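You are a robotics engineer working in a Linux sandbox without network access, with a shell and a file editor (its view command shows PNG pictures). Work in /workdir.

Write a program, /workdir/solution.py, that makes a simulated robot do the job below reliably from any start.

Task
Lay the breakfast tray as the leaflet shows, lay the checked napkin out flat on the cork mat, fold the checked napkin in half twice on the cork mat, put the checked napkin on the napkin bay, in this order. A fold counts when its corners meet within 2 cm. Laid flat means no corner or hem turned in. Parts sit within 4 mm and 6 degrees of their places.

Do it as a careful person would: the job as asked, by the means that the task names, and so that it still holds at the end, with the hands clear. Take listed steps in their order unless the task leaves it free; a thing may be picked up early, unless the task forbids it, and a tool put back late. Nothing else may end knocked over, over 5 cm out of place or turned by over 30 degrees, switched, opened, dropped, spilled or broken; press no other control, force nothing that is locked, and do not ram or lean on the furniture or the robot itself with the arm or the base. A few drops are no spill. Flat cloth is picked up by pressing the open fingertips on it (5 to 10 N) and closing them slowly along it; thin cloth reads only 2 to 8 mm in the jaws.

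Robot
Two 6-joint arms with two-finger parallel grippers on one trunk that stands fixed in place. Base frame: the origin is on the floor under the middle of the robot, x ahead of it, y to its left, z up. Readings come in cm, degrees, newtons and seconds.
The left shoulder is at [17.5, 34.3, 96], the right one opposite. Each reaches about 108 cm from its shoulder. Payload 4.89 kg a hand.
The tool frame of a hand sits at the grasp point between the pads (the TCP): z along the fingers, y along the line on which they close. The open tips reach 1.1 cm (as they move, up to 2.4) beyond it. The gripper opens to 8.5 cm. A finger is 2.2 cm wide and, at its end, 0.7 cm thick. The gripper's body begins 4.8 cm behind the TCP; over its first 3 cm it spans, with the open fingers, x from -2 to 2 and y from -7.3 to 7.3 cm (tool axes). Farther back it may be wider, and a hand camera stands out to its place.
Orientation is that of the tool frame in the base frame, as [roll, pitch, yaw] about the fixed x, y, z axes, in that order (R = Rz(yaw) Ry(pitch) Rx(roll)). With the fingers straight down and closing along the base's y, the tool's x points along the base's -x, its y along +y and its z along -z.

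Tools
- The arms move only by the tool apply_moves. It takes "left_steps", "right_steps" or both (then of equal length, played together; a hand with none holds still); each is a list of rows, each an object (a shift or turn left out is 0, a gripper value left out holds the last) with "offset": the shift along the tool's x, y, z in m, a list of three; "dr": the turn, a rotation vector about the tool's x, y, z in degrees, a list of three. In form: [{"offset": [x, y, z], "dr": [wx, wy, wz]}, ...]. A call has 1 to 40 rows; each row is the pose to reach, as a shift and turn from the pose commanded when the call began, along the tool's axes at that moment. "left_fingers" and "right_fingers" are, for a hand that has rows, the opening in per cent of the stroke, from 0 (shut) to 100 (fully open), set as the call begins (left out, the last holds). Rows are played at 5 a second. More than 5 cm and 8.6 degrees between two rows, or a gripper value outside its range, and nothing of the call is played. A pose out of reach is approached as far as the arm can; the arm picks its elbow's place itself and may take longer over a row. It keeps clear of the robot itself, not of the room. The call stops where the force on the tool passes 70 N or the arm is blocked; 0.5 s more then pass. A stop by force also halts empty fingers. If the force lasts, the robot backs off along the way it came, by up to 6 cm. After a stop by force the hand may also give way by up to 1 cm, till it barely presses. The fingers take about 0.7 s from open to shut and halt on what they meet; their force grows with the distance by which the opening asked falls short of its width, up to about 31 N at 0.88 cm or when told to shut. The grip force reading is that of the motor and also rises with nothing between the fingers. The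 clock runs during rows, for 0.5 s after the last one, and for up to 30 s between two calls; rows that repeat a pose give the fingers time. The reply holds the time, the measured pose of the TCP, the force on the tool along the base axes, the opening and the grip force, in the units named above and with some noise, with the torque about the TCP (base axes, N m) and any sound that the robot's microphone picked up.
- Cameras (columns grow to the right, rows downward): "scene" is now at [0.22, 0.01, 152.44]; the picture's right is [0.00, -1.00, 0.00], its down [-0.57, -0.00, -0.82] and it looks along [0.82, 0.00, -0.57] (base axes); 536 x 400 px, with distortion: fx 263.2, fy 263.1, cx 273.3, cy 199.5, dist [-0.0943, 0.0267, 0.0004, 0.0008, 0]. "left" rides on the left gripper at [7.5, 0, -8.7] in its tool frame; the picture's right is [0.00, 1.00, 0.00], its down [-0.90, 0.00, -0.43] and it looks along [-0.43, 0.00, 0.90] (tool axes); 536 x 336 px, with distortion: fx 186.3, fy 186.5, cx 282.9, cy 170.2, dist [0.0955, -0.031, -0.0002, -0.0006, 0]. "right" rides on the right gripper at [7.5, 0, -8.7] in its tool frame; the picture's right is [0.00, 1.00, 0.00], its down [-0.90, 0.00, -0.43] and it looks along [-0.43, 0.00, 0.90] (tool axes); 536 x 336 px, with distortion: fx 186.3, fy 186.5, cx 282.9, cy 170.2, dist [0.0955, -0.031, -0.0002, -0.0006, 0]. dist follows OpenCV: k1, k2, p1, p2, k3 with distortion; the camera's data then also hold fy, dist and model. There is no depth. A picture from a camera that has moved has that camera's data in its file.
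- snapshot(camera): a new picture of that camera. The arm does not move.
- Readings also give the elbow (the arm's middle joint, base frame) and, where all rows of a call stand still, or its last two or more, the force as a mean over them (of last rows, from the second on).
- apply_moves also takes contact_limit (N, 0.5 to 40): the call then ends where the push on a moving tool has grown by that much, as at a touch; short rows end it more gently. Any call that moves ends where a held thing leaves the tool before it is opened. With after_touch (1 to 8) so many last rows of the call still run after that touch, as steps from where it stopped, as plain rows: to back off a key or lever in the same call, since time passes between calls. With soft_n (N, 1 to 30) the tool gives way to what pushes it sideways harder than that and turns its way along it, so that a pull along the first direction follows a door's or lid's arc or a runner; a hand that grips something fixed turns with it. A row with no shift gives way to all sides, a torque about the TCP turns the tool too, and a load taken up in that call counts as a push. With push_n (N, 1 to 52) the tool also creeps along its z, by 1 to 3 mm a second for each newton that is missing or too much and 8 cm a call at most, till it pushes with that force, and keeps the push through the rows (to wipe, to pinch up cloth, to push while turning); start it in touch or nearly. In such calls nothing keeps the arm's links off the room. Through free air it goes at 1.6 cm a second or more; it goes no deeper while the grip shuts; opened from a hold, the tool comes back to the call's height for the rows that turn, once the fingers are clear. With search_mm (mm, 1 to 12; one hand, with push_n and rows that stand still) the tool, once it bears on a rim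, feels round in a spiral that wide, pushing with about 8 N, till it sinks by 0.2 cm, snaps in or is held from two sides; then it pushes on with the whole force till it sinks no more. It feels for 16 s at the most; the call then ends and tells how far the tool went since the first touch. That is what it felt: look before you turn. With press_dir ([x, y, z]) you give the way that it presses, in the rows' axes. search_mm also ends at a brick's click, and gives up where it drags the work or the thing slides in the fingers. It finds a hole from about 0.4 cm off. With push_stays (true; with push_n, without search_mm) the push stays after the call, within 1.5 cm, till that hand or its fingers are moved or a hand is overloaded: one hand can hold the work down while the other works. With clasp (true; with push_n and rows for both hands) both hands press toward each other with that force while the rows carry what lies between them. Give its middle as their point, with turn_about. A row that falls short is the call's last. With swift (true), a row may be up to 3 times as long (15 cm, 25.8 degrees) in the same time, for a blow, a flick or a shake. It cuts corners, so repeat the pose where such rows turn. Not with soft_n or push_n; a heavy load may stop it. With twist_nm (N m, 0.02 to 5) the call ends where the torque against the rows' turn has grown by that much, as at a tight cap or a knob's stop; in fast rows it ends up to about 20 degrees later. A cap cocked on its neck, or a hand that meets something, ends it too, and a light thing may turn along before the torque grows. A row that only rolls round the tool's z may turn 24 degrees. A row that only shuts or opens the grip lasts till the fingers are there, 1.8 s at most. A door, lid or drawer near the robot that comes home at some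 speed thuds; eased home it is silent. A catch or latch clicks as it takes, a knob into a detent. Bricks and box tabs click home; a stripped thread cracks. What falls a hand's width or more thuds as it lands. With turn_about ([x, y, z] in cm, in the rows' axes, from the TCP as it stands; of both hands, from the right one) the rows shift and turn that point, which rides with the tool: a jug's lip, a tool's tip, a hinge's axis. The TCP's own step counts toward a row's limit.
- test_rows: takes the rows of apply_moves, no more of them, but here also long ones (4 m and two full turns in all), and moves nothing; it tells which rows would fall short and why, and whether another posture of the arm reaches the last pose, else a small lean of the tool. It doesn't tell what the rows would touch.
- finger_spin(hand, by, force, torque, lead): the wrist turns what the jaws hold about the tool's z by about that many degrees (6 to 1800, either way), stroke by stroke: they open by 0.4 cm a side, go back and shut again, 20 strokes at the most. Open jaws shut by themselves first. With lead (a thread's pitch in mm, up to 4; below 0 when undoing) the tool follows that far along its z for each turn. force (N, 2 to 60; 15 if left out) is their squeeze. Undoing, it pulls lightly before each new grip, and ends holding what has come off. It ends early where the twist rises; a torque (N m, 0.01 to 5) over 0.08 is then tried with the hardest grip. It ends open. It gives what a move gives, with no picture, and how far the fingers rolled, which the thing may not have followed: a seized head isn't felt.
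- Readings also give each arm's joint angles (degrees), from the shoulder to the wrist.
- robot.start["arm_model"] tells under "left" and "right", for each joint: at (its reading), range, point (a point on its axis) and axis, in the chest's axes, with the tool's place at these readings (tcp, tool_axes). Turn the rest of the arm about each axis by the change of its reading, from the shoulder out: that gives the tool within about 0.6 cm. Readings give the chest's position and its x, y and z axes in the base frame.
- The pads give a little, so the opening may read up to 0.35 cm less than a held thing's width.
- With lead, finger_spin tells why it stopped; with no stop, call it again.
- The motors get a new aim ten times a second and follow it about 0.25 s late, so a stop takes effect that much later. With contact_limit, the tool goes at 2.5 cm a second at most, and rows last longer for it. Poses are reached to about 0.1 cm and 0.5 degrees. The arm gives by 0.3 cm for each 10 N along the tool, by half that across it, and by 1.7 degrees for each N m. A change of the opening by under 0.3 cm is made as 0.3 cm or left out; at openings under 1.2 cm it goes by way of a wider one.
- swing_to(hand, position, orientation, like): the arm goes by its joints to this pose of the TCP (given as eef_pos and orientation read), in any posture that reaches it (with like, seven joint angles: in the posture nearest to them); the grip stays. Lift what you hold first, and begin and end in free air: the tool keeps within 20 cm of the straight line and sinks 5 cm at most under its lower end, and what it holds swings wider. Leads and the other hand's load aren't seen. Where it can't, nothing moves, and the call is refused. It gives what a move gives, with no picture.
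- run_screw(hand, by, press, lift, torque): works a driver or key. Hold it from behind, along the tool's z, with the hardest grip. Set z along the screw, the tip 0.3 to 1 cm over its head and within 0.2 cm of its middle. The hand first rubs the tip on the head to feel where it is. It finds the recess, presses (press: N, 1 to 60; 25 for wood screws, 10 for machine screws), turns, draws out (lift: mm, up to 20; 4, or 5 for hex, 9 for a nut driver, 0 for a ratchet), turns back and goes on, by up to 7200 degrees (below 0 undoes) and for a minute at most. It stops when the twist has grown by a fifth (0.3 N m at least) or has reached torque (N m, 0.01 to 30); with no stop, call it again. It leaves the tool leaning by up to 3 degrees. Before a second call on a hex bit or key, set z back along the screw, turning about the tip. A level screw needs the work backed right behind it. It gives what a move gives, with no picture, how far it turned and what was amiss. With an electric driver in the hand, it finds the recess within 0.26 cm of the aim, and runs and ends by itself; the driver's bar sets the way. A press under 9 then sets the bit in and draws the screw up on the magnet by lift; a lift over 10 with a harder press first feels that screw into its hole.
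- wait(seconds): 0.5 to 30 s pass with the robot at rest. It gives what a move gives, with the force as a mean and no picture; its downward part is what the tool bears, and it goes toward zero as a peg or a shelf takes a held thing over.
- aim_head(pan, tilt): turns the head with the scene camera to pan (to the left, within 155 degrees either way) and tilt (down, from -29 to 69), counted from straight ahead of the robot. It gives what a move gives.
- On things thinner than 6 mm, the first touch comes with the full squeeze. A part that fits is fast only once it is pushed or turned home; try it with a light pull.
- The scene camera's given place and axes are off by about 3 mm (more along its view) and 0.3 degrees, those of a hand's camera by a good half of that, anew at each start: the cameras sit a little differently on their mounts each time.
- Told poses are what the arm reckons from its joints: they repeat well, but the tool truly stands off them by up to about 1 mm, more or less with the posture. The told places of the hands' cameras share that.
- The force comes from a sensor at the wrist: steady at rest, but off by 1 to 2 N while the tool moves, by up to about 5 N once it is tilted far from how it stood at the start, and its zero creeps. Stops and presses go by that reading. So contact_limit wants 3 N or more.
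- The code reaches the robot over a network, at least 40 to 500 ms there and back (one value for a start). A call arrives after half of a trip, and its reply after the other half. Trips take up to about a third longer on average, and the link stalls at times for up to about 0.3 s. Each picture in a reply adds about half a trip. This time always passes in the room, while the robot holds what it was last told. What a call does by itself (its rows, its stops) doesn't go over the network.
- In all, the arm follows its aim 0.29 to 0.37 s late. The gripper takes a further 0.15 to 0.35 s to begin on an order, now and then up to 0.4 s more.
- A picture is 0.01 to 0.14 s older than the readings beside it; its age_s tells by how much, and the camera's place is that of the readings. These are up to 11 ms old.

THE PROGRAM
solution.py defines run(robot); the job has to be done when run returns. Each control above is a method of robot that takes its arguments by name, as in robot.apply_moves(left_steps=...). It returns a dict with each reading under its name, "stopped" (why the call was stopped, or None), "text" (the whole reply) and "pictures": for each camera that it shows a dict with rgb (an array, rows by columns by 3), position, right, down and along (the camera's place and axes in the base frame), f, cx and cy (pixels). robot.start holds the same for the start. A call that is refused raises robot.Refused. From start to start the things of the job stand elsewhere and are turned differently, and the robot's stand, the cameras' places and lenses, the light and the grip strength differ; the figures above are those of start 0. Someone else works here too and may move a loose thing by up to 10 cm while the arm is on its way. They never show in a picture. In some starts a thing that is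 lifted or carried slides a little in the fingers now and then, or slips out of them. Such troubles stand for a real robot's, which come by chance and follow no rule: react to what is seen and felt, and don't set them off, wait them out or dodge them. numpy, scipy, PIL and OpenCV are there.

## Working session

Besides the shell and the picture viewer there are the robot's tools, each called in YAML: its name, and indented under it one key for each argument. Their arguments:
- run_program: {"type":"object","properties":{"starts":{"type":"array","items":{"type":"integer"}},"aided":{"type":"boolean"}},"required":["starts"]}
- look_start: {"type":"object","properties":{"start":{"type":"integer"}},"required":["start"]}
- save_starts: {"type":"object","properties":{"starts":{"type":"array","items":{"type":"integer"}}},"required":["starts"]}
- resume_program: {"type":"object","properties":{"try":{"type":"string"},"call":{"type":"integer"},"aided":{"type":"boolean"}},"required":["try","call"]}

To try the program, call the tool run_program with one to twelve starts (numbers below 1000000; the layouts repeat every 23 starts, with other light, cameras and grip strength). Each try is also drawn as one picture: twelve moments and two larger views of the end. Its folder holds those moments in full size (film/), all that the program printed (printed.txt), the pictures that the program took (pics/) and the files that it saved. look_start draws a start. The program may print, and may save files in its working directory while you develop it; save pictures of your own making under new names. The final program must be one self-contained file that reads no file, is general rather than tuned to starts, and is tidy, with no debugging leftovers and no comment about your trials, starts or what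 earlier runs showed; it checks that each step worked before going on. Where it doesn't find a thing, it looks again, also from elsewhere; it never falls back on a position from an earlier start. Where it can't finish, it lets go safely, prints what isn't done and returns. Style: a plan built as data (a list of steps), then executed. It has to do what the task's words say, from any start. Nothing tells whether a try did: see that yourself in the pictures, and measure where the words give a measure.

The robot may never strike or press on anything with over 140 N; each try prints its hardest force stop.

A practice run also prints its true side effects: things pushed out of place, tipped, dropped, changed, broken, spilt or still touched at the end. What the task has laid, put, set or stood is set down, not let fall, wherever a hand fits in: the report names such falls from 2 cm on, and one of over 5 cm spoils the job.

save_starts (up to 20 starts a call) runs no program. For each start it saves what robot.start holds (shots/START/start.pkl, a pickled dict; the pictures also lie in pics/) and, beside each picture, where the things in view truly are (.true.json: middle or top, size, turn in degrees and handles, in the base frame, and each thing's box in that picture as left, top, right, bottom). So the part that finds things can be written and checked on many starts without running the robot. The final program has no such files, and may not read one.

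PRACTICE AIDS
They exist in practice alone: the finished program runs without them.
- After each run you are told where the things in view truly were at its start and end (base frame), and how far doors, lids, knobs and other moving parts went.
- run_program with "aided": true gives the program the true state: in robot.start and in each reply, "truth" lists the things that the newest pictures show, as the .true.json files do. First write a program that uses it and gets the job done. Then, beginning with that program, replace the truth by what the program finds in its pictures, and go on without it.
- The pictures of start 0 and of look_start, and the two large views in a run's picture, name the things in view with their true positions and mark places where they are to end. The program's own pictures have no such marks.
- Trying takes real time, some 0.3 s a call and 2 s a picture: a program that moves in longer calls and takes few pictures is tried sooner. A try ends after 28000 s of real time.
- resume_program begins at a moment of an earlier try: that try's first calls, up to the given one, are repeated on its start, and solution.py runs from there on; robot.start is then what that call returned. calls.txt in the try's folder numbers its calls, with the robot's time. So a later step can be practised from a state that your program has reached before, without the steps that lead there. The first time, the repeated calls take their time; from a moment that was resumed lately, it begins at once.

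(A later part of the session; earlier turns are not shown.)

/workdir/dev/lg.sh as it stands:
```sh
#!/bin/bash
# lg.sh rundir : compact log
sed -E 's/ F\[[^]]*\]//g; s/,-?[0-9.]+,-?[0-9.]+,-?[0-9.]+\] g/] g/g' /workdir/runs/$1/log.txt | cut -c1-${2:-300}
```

View /tmp/a.png

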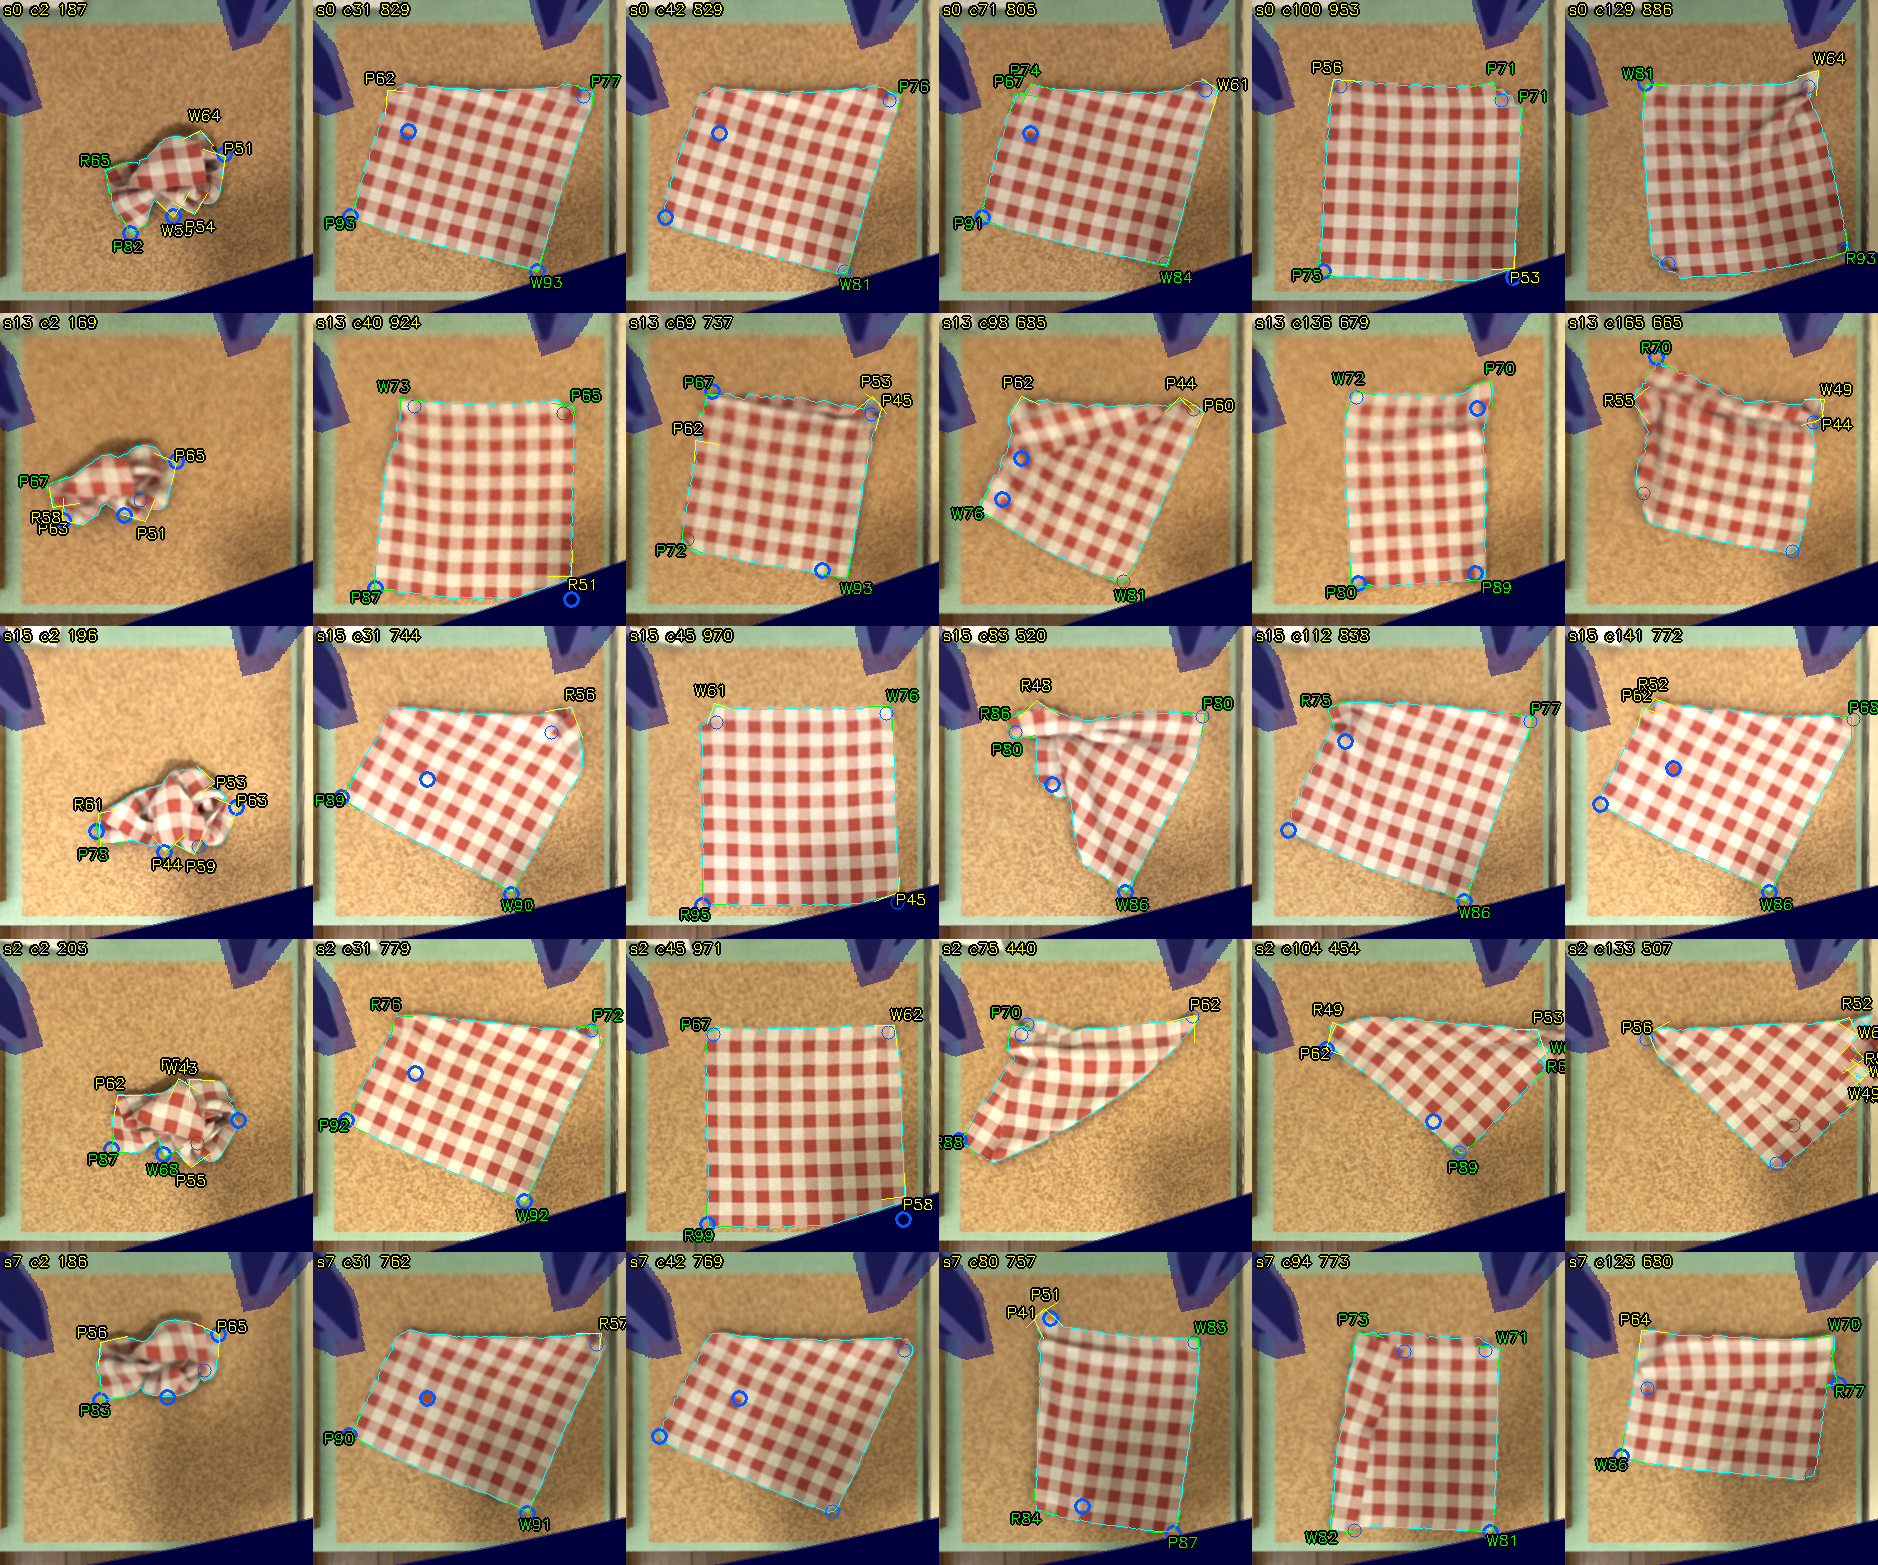

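```bash
cd /workdir; for s in 0 7; do sed -n '1,/c42\] survey/p' runs/009_start$s/log.txt | cut -c1-330 | tail -14; done; echo; sed -n '1,/c45\] survey/p' runs/009_start2/log.txt | cut -c1-330
```

```text
[42.2 c22] width 29.51
[47.7 c23] laid: l [94.3,4.5,77.4,-50.0,9.1,-10.2] F[0.6,-0.8,0.1] g0.2/30.6 | r [93.7,-25.2,77.0,50.0,-0.2,-0.1] F[0.2,-0.2,0.2] g0.15/30.3 [[66.7,-17.9,74.1],[75.1,12.1,74.1],[88.9,3.0,74.1],[93.3,-25.7,74.9]] 0.81
[49.7 c24] opened: l [94.3,4.5,77.4,-50.0,9.1,-10.2] F[0.3,-0.5,0.0] g2.99/0.1 [[66.5,-18.0,74.1],[75.3,12.0,74.1],[89.0,2.7,74.1],[93.4,-25.7,74.9]] 0.82
[53.3 c27] area 806.62 [('P', [75.3, 11.9], np.float64(0.93), 41), ('W', [66.8, -17.9], np.float64(0.92), 28), ('P', [95.9, 5.5], np.float64(0.62), 31), ('P', [92.2, -26.8], np.float64(0.5), 2), ('P', [96.8, -0.3], np.float64(0.41), 25)]
[56.1 c28] opened: r [93.7,-25.2,77.0,50.0,-0.1,-0.2] F[0.5,-0.1,-0.4] g2.96/0.0 [[66.5,-18.0,74.1],[75.3,12.0,74.1],[89.0,2.7,74.1],[94.3,-25.1,75.3]] 0.83
[60.5 c31] survey 829:  [[66.5,-18.0,74.1],[75.3,12.0,74.1],[89.0,2.7,74.1],[94.5,-25.2,75.3]] 0.83
[60.5 c31] corners [('P', [75.0, 12.0], np.float64(0.89)), ('W', [66.5, -18.0], np.float64(0.88)), ('P', [95.3, -26.8], np.float64(0.73)), ('P', [95.4, 6.1], np.float64(0.57))]
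[66.4 c33] aim left [75.04, 12.0] 0.89 [([75.0, 11.78], np.float64(0.92))]
[66.4 c34] aim right [66.45, -17.95] 0.88 [([66.54, -17.98], np.float64(0.95))]
[70.5 c36] pushed: l [75.8,10.6,76.4,-152.5,0.5,-0.5] F[-0.7,-0.6,7.4] g3.49/1.1 | r [67.7,-17.4,76.4,118.5,0.4,-0.0] F[-1.4,-0.4,5.9] g3.4/0.6 [[66.5,-18.0,74.1],[75.3,12.0,74.1],[89.0,2.7,74.1],[94.5,-25.2,75.3]] 0.83
[74.2 c38]    stop: stopped in row 1 (right hand): the held thing left the tool; the commanded pose is now the measured one
[74.2 c38] pinched: l [75.7,10.6,77.7,-152.5,0.1,-0.3] F[-0.2,0.1,0.2] g0.15/30.8 | r [67.6,-17.3,77.6,118.5,0.4,-0.0] F[-0.3,-0.2,0.2] g0.0/23.7 [[66.5,-17.0,75.0],[75.9,10.7,75.3],[88.6,3.0,74.1],[94.0,-24.2,75.3]] 0.83
[76.4 c39] opened: l [75.7,10.6,77.7,-152.5,0.2,-0.4] F[0.0,-0.1,0.6] g2.96/0.1 | r [67.6,-17.3,77.6,118.5,0.4,-0.0] F[-0.1,-0.2,0.0] g2.99/0.0 [[66.5,-17.0,75.0],[75.2,11.7,74.1],[88.6,3.0,74.1],[94.0,-24.2,75.3]] 0.83
[83.1 c42] survey 829:  [[66.5,-17.0,75.0],[75.2,11.7,74.1],[88.6,3.0,74.1],[94.0,-24.2,75.3]] 0.83
[45.8 c22] width 32.12
[51.5 c23] laid: l [94.0,-5.3,77.4,-50.0,17.0,-19.7] F[0.6,-0.6,-0.5] g0.2/36.1 | r [93.9,-37.6,77.2,50.4,-0.0,0.0] F[0.3,0.7,0.1] g0.23/4.1 [[68.2,-26.3,74.1],[80.4,2.3,74.1],[86.5,-10.1,74.1],[93.9,-37.6,74.8]] 0.74
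[53.7 c24] opened: l [94.0,-5.3,77.4,-50.0,17.0,-19.7] F[0.7,-0.7,-0.8] g3.01/0.0 [[68.1,-26.3,74.1],[80.6,2.1,74.1],[86.6,-10.3,74.1],[93.9,-37.6,74.8]] 0.76
[57.4 c27] area 778.16 [('P', [80.7, 2.2], np.float64(0.9), 42), ('W', [67.9, -26.3], np.float64(0.88), 28), ('P', [97.4, -5.9], np.float64(0.45), 32), ('P', [92.5, -38.3], np.float64(0.43), 2), ('W', [97.7, -11.6], np.float64(0.42), 26)]
[60.0 c28] opened: r [94.0,-37.6,77.2,50.4,-0.0,0.0] F[0.4,0.0,-0.1] g3.04/0.2 [[68.1,-26.3,74.1],[80.7,2.1,74.1],[86.6,-10.3,74.1],[94.9,-37.1,75.4]] 0.77
[64.5 c31] survey 761:  [[68.1,-26.3,74.1],[80.7,2.1,74.1],[86.6,-10.3,74.1],[95.2,-37.4,75.4]] 0.77
[64.5 c31] corners [('W', [68.3, -26.4], np.float64(0.87)), ('P', [80.6, 1.9], np.float64(0.87)), ('P', [97.0, -38.0], np.float64(0.53))]
[70.4 c33] aim left [80.55, 1.93] 0.87 [([80.5, 2.02], np.float64(0.92))]
[70.4 c34] aim right [68.3, -26.37] 0.87 [([68.26, -26.32], np.float64(0.93))]
[74.8 c36] pushed: l [81.1,0.7,76.3,-159.1,0.4,-0.5] F[-1.3,-0.9,8.0] g3.47/0.7 | r [69.5,-25.8,76.4,108.3,0.4,0.0] F[0.3,0.5,7.9] g3.47/0.6 [[68.1,-26.3,74.1],[80.7,2.1,74.2],[86.6,-10.3,74.1],[95.2,-37.4,75.4]] 0.77
[78.2 c38]    stop: stopped in row 1 (right hand): the held thing left the tool; the commanded pose is now the measured one
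[78.2 c38] pinched: l [81.0,0.8,77.5,-159.1,0.4,0.0] F[0.4,0.0,-0.7] g0.16/36.0 | r [69.4,-25.8,77.6,108.3,-0.1,0.1] F[-0.1,0.2,-0.4] g0.0/29.3 [[69.3,-25.2,75.1],[81.2,0.8,75.3],[86.5,-10.1,74.1],[94.3,-36.5,75.3]] 0.75
[80.4 c39] opened: l [81.0,0.8,77.5,-159.1,0.4,0.0] F[0.1,-0.2,-0.7] g2.95/0.0 | r [69.4,-25.8,77.6,108.3,-0.0,0.1] F[0.4,0.2,-0.4] g3.01/0.1 [[68.4,-25.1,75.2],[80.7,2.1,75.3],[86.5,-10.1,74.1],[94.3,-36.5,75.3]] 0.76
[87.4 c42] survey 769:  [[68.4,-25.1,75.2],[80.4,2.6,74.1],[86.5,-10.1,74.1],[94.3,-36.5,75.3]] 0.76

[2.3 c2] survey 203:  [[75.5,-8.2,74.1],[80.9,-20.1,74.2],[77.2,-13.6,78.2],[76.3,0.2,74.1]] 0.2
[2.3 c2] corners [('P', [76.0, 0.1], np.float64(0.83)), ('W', [75.1, -8.4], np.float64(0.63)), ('P', [85.1, -0.8], np.float64(0.6)), ('P', [87.8, -10.4], np.float64(0.52)), ('P', [73.4, -13.1], np.float64(0.5))]
[6.7 c6] aim right [75.97, 0.3] 0.85 [([75.98, 0.15], np.float64(0.87))]
[10.3 c8] pushed: r [77.0,-0.8,76.5,41.4,0.5,-0.2] F[-1.4,-1.1,7.9] g3.44/1.0 [[75.5,-8.2,74.1],[80.9,-20.1,74.2],[77.3,-13.4,78.2],[76.1,0.2,74.1]] 0.2
[13.9 c10] pinched: r [76.9,-0.9,77.6,41.4,0.2,0.1] F[0.5,-1.3,-0.5] g0.17/39.6 [[75.1,-8.3,74.1],[80.9,-20.1,74.3],[77.5,-12.3,78.2],[77.0,-0.9,75.1]] 0.21
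[21.2 c12] pulled: r [94.9,-22.1,79.1,44.9,2.1,0.1] F[0.5,-0.9,-0.3] g0.17/39.6 [[67.8,-14.4,74.1],[60.5,-5.1,69.7],[71.4,-9.5,74.1],[95.1,-22.0,76.6]] 0.6
[24.0 c14] area 626.3 [('W', [62.2, -20.2], np.float64(0.78), 33), ('R', [75.3, 1.2], np.float64(0.77), 31), ('W', [64.7, -24.9], np.float64(0.56), 30), ('P', [82.7, -24.4], np.float64(0.35), 12), ('P', [95.8, -26.5], np.float64(0.34), 4)]
[24.0 c14] second left [75.29, 1.22] keeper right
[26.2 c16] aim left [75.29, 1.22] 0.77 [([76.16, 0.72], np.float64(0.86))]
[30.4 c18] pushed: l [75.6,-0.4,76.4,-25.8,-0.0,-0.3] F[-1.2,1.0,8.1] g3.44/1.0 [[67.8,-14.4,74.1],[60.4,-5.0,69.9],[71.4,-9.5,74.1],[95.0,-22.0,76.6]] 0.6
[33.9 c20] pinched: l [75.4,-0.3,77.7,-25.8,-0.0,0.1] F[-0.3,-0.4,-0.5] g0.2/40.1 [[68.5,-13.3,74.1],[60.0,-3.2,71.3],[71.6,-8.4,74.1],[95.1,-22.1,76.5]] 0.59
[37.5 c21] hung: l [56.0,5.2,108.6,-50.1,0.1,-0.3] F[0.1,0.0,-0.3] g0.2/40.1 | r [56.1,-23.2,108.7,50.0,-0.0,0.3] F[0.3,-0.8,-0.7] g0.17/39.7 [[50.2,-15.0,80.0],[52.7,11.9,89.4],[57.2,4.5,96.3],[56.2,-23.1,106.3]] 0.19
[39.2 c22]    stop: stopped in row 3 (right hand): the force on the tool changed by as much as was asked; the commanded pose now l
[39.2 c22] taut: l [55.9,6.7,108.6,-50.0,0.1,0.1] F[-0.3,-1.3,0.0] g0.2/40.0 | r [56.0,-24.8,108.7,50.0,0.0,0.5] F[-0.6,0.6,-0.3] g0.17/39.5 [[53.4,-15.0,81.9],[53.8,10.9,88.3],[57.2,2.9,96.8],[56.1,-24.7,106.3]] 0.14
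[39.2 c22] width 30.69
[43.8 c23] laid: l [94.4,4.1,77.4,-49.9,9.2,-10.7] F[-0.7,-0.6,-0.2] g0.2/39.6 | r [94.0,-26.5,77.0,49.9,-0.4,-0.6] F[-0.2,-0.7,-1.0] g0.17/39.5 [[68.3,-15.8,74.1],[80.6,12.8,74.1],[88.4,1.9,74.1],[94.0,-26.4,74.5]] 0.74
[45.7 c24] opened: l [94.4,4.2,77.4,-49.9,9.2,-10.7] F[0.0,-0.2,-0.2] g3.0/0.0 [[68.0,-15.9,74.1],[80.9,12.6,74.1],[88.4,1.5,74.1],[94.0,-26.4,74.6]] 0.76
[49.3 c27] area 764.23 [('P', [80.6, 12.6], np.float64(0.9), 41), ('W', [67.5, -16.4], np.float64(0.9), 28), ('P', [95.5, 5.0], np.float64(0.43), 31), ('W', [98.2, -1.4], np.float64(0.41), 25), ('P', [95.9, -25.4], np.float64(0.34), 2)]
[51.6 c28] opened: r [94.0,-26.5,77.1,49.9,-0.4,-0.6] F[0.0,-0.3,-0.4] g2.97/0.0 [[68.0,-15.9,74.1],[80.9,12.6,74.1],[88.4,1.6,74.1],[94.1,-26.2,75.4]] 0.76
[55.9 c31] survey 779:  [[68.0,-15.9,74.1],[80.9,12.6,74.1],[88.4,1.6,74.1],[95.3,-26.5,75.4]] 0.76
[55.9 c31] corners [('P', [80.7, 12.9], np.float64(0.88)), ('W', [67.6, -15.8], np.float64(0.87)), ('R', [97.6, 5.2], np.float64(0.69)), ('P', [96.0, -27.2], np.float64(0.55))]
[61.7 c33] aim left [80.67, 12.86] 0.88 [([80.57, 12.84], np.float64(0.93))]
[61.7 c34] aim right [67.58, -15.83] 0.87 [([67.93, -16.06], np.float64(0.95))]
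[66.0 c36] pushed: l [81.0,11.5,76.4,-162.8,0.2,-0.4] F[-1.4,-1.3,8.9] g3.47/1.2 | r [69.3,-15.5,76.4,107.1,0.6,0.2] F[-0.1,-0.9,8.9] g3.44/1.3 [[68.0,-15.9,74.1],[80.9,12.6,74.1],[88.4,1.6,74.1],[95.3,-26.5,75.4]] 0.76
[69.5 c38] pinched: l [81.0,11.4,77.6,-162.9,-0.4,-0.3] F[-1.5,-3.0,-0.5] g0.17/39.1 | r [69.2,-15.5,77.6,107.1,0.2,0.4] F[1.0,2.4,-0.7] g0.11/39.7 [[69.2,-15.2,75.1],[80.9,11.5,75.2],[88.3,1.4,74.1],[94.3,-26.6,75.4]] 0.76
[74.2 c39] hung: l [55.9,3.0,108.6,-49.9,0.2,0.2] F[0.1,0.0,-0.2] g0.17/39.0 | r [55.9,-21.0,108.8,50.1,-0.2,-0.5] F[0.4,-0.9,-0.6] g0.11/40.1 [[56.2,-20.8,106.3],[56.1,2.9,106.2],[50.1,6.5,77.6],[55.8,-22.8,77.0]] 0.15
[76.3 c40]    stop: stopped in row 4 (right hand): the force on the tool changed by as much as was asked; the commanded pose now l
[76.3 c40] taut: l [56.0,5.6,108.6,-49.8,0.2,0.1] F[-0.3,-2.2,-0.3] g0.17/39.3 | r [56.0,-23.5,108.8,49.9,-0.2,0.1] F[0.2,0.8,-0.6] g0.11/40.2 [[56.2,-23.3,106.3],[56.1,5.5,106.3],[54.1,6.9,77.3],[58.0,-22.6,77.2]] 0.09
[76.3 c40] width 28.37
[81.1 c41] laid: l [94.3,4.1,77.3,-50.0,9.1,-10.7] F[-0.1,0.1,0.1] g0.17/39.9 | r [94.2,-23.9,77.2,50.0,0.3,0.0] F[-0.5,-0.9,-0.2] g0.11/39.9 [[94.4,-23.7,74.7],[94.8,3.5,75.1],[64.3,5.0,74.1],[65.1,-26.4,74.1]] 0.98
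[83.0 c42] opened: l [94.3,4.1,77.3,-50.0,9.0,-10.6] F[-0.3,-0.1,0.0] g3.05/0.0 | r [94.2,-23.9,77.2,50.0,0.3,0.0] F[-0.4,-1.0,-0.4] g3.05/0.1 [[95.0,-24.0,75.4],[94.7,4.0,74.8],[64.3,5.0,74.1],[65.1,-26.4,74.1]] 0.99
[87.5 c45] survey 971:  [[95.0,-24.0,75.4],[94.7,4.0,74.8],[64.3,5.0,74.1],[65.1,-26.4,74.1]] 0.99
```

```bash
cd /workdir/dev; ./lg.sh 020_start4 230; echo; ./lg.sh 019_start4 230 | tail -22
```

```text
[71.1 c5] survey 970:  [[96.3,2.4,75.2],[94.5,-24.5,75.2],[65.2,-25.2,74.3],[67.4,5.0,74.9]] 0.98
[71.1 c5] short [1.61, 1.37, 0.49, 0.74] [30.92, 31.24, 31.55, 31.24] 0.4
[75.3 c7] before: l [93.4,0.8,79.8] g0.0/33.6 [[96.3,2.4,75.2],[94.5,-24.5,75.2],[65.2,-25.2,74.3],[67.4,5.0,74.9]] 0.98
[80.1 c10] combed: l [97.2,4.2,77.0] g0.0/33.4 [[97.3,4.3,74.2],[94.5,-24.5,75.2],[65.2,-25.2,74.3],[67.4,5.0,74.9]] 0.98
[82.2 c12] after: l [95.9,3.1,80.9] g8.51/0.1 [[97.2,3.7,75.1],[94.5,-24.5,75.2],[65.2,-25.2,74.3],[67.4,5.0,74.9]] 0.98
[87.8 c15] before: l [69.5,2.6,79.8] g0.0/36.4 [[97.2,3.7,75.1],[94.5,-24.5,75.2],[65.2,-25.2,74.3],[67.4,5.0,74.9]] 0.98
[92.8 c18] combed: l [66.5,5.9,76.8] g0.0/36.0 [[97.2,3.7,75.1],[94.5,-24.5,75.2],[65.2,-25.2,74.3],[66.5,5.8,74.0]] 0.99
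[94.8 c20] after: l [67.5,4.7,80.7] g8.51/0.2 [[97.2,3.7,75.1],[94.5,-24.5,75.2],[65.2,-25.2,74.3],[66.7,5.7,74.7]] 0.99
[98.7 c23] survey 980:  [[97.2,3.7,75.1],[94.5,-24.5,75.2],[65.2,-25.2,74.3],[66.7,5.7,74.7]] 0.99
[98.7 c23] short [0.65, 0.32, 0.57, 0.71] [30.97, 31.46, 31.59, 31.15] 0.26
[100.6 c25] survey 980:  [[97.2,3.7,75.1],[94.5,-24.5,75.2],[65.2,-25.2,74.3],[66.7,5.7,74.7]] 0.99
[100.6 c25] short [0.72, 0.32, 0.58, 0.64] [30.97, 31.46, 31.59, 31.15] 0.26

[35.8 c3] survey 966:  [[64.7,2.0,74.1],[64.8,-29.3,74.3],[95.4,-29.3,74.1],[95.3,0.0,74.5]] 0.97
[41.1 c5] aim left [64.48, 2.16] 0.95 [([64.68, 2.11], np.float64(0.99))]
[41.1 c6] aim right [64.46, -29.28] 0.95 [([64.68, -29.27], np.float64(0.99))]
[45.9 c8] pushed: l [65.6,1.0,76.4] g3.46/1.3 | r [65.6,-28.3,76.4] g3.46/0.3 [[64.7,2.0,74.1],[64.8,-29.3,74.3],[95.4,-29.3,74.1],[95.3,0.0,74.5]] 0.97
[49.3 c10] pinched: l [65.5,0.9,77.6] g0.13/44.8 | r [65.6,-28.1,77.6] g0.17/44.3 [[65.4,0.8,75.1],[65.6,-28.2,75.4],[94.2,-29.3,74.1],[94.0,0.3,74.7]] 0.97
[49.3 c12] taken: l [65.5,0.9,77.6] g0.13/44.8 | r [65.6,-28.1,77.6] g0.17/44.3 [[65.4,0.8,75.1],[65.6,-28.2,75.4],[94.2,-29.3,74.1],[94.0,0.3,74.7]] 0.97
[53.9 c13] hung: l [56.1,2.5,108.6] g0.13/44.4 | r [56.1,-22.6,108.7] g0.17/44.9 [[56.2,2.4,106.1],[56.1,-22.5,106.5],[52.2,-27.4,79.2],[52.2,2.1,76.7]] 0.19
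[55.8 c14]    stop: stopped in row 3 (left hand): the force on the tool changed by as much as was asked; the commanded pose now li
[55.8 c14] taut: l [56.0,4.3,108.7] g0.13/45.1 | r [56.0,-24.2,108.6] g0.17/44.8 [[56.1,4.2,106.2],[56.0,-24.2,106.5],[56.3,-27.8,78.8],[54.6,1.8,76.7]] 0.12
[55.8 c14] width 27.72
[60.4 c15] laid: l [94.9,3.4,77.4] g0.13/44.4 | r [94.7,-24.3,77.2] g0.17/44.6 [[95.4,2.7,75.1],[94.7,-24.2,75.1],[65.2,-25.2,74.3],[67.4,5.0,74.9]] 0.97
[60.4 c17] laid: l [94.9,3.4,77.4] g0.13/44.4 | r [94.7,-24.3,77.2] g0.17/44.6 [[95.4,2.7,75.1],[94.7,-24.2,75.1],[65.2,-25.2,74.3],[67.4,5.0,74.9]] 0.97
[64.9 c21] opened: l [94.9,3.3,76.9] g5.02/0.1 | r [94.7,-24.3,76.8] g5.02/0.0 [[94.3,0.8,75.1],[94.5,-24.5,75.2],[65.2,-25.2,74.3],[67.5,5.0,74.9]] 0.96
[68.5 c24] toppled: l [97.2,5.5,76.6] g5.02/0.0 | r [97.1,-26.3,76.3] g5.02/0.0 [[96.7,2.4,74.5],[95.0,-25.1,75.2],[65.3,-25.1,74.3],[67.5,5.1,74.9]] 0.98
[71.0 c25]    SHORT {'left': ([98.8, 6.6, 77.3, -50.2, 10.1, -12.0], [97.2, 5.5, 76.6, -50.4, 10.4, -12.1]), 'right': ([98.5, -27.5, 77.1, 50.0, -0.1, -0.0], [97.3, -26.5, 76.5, 50.0, 0.1, 0.0])} ['left hand out of reach, approach
```

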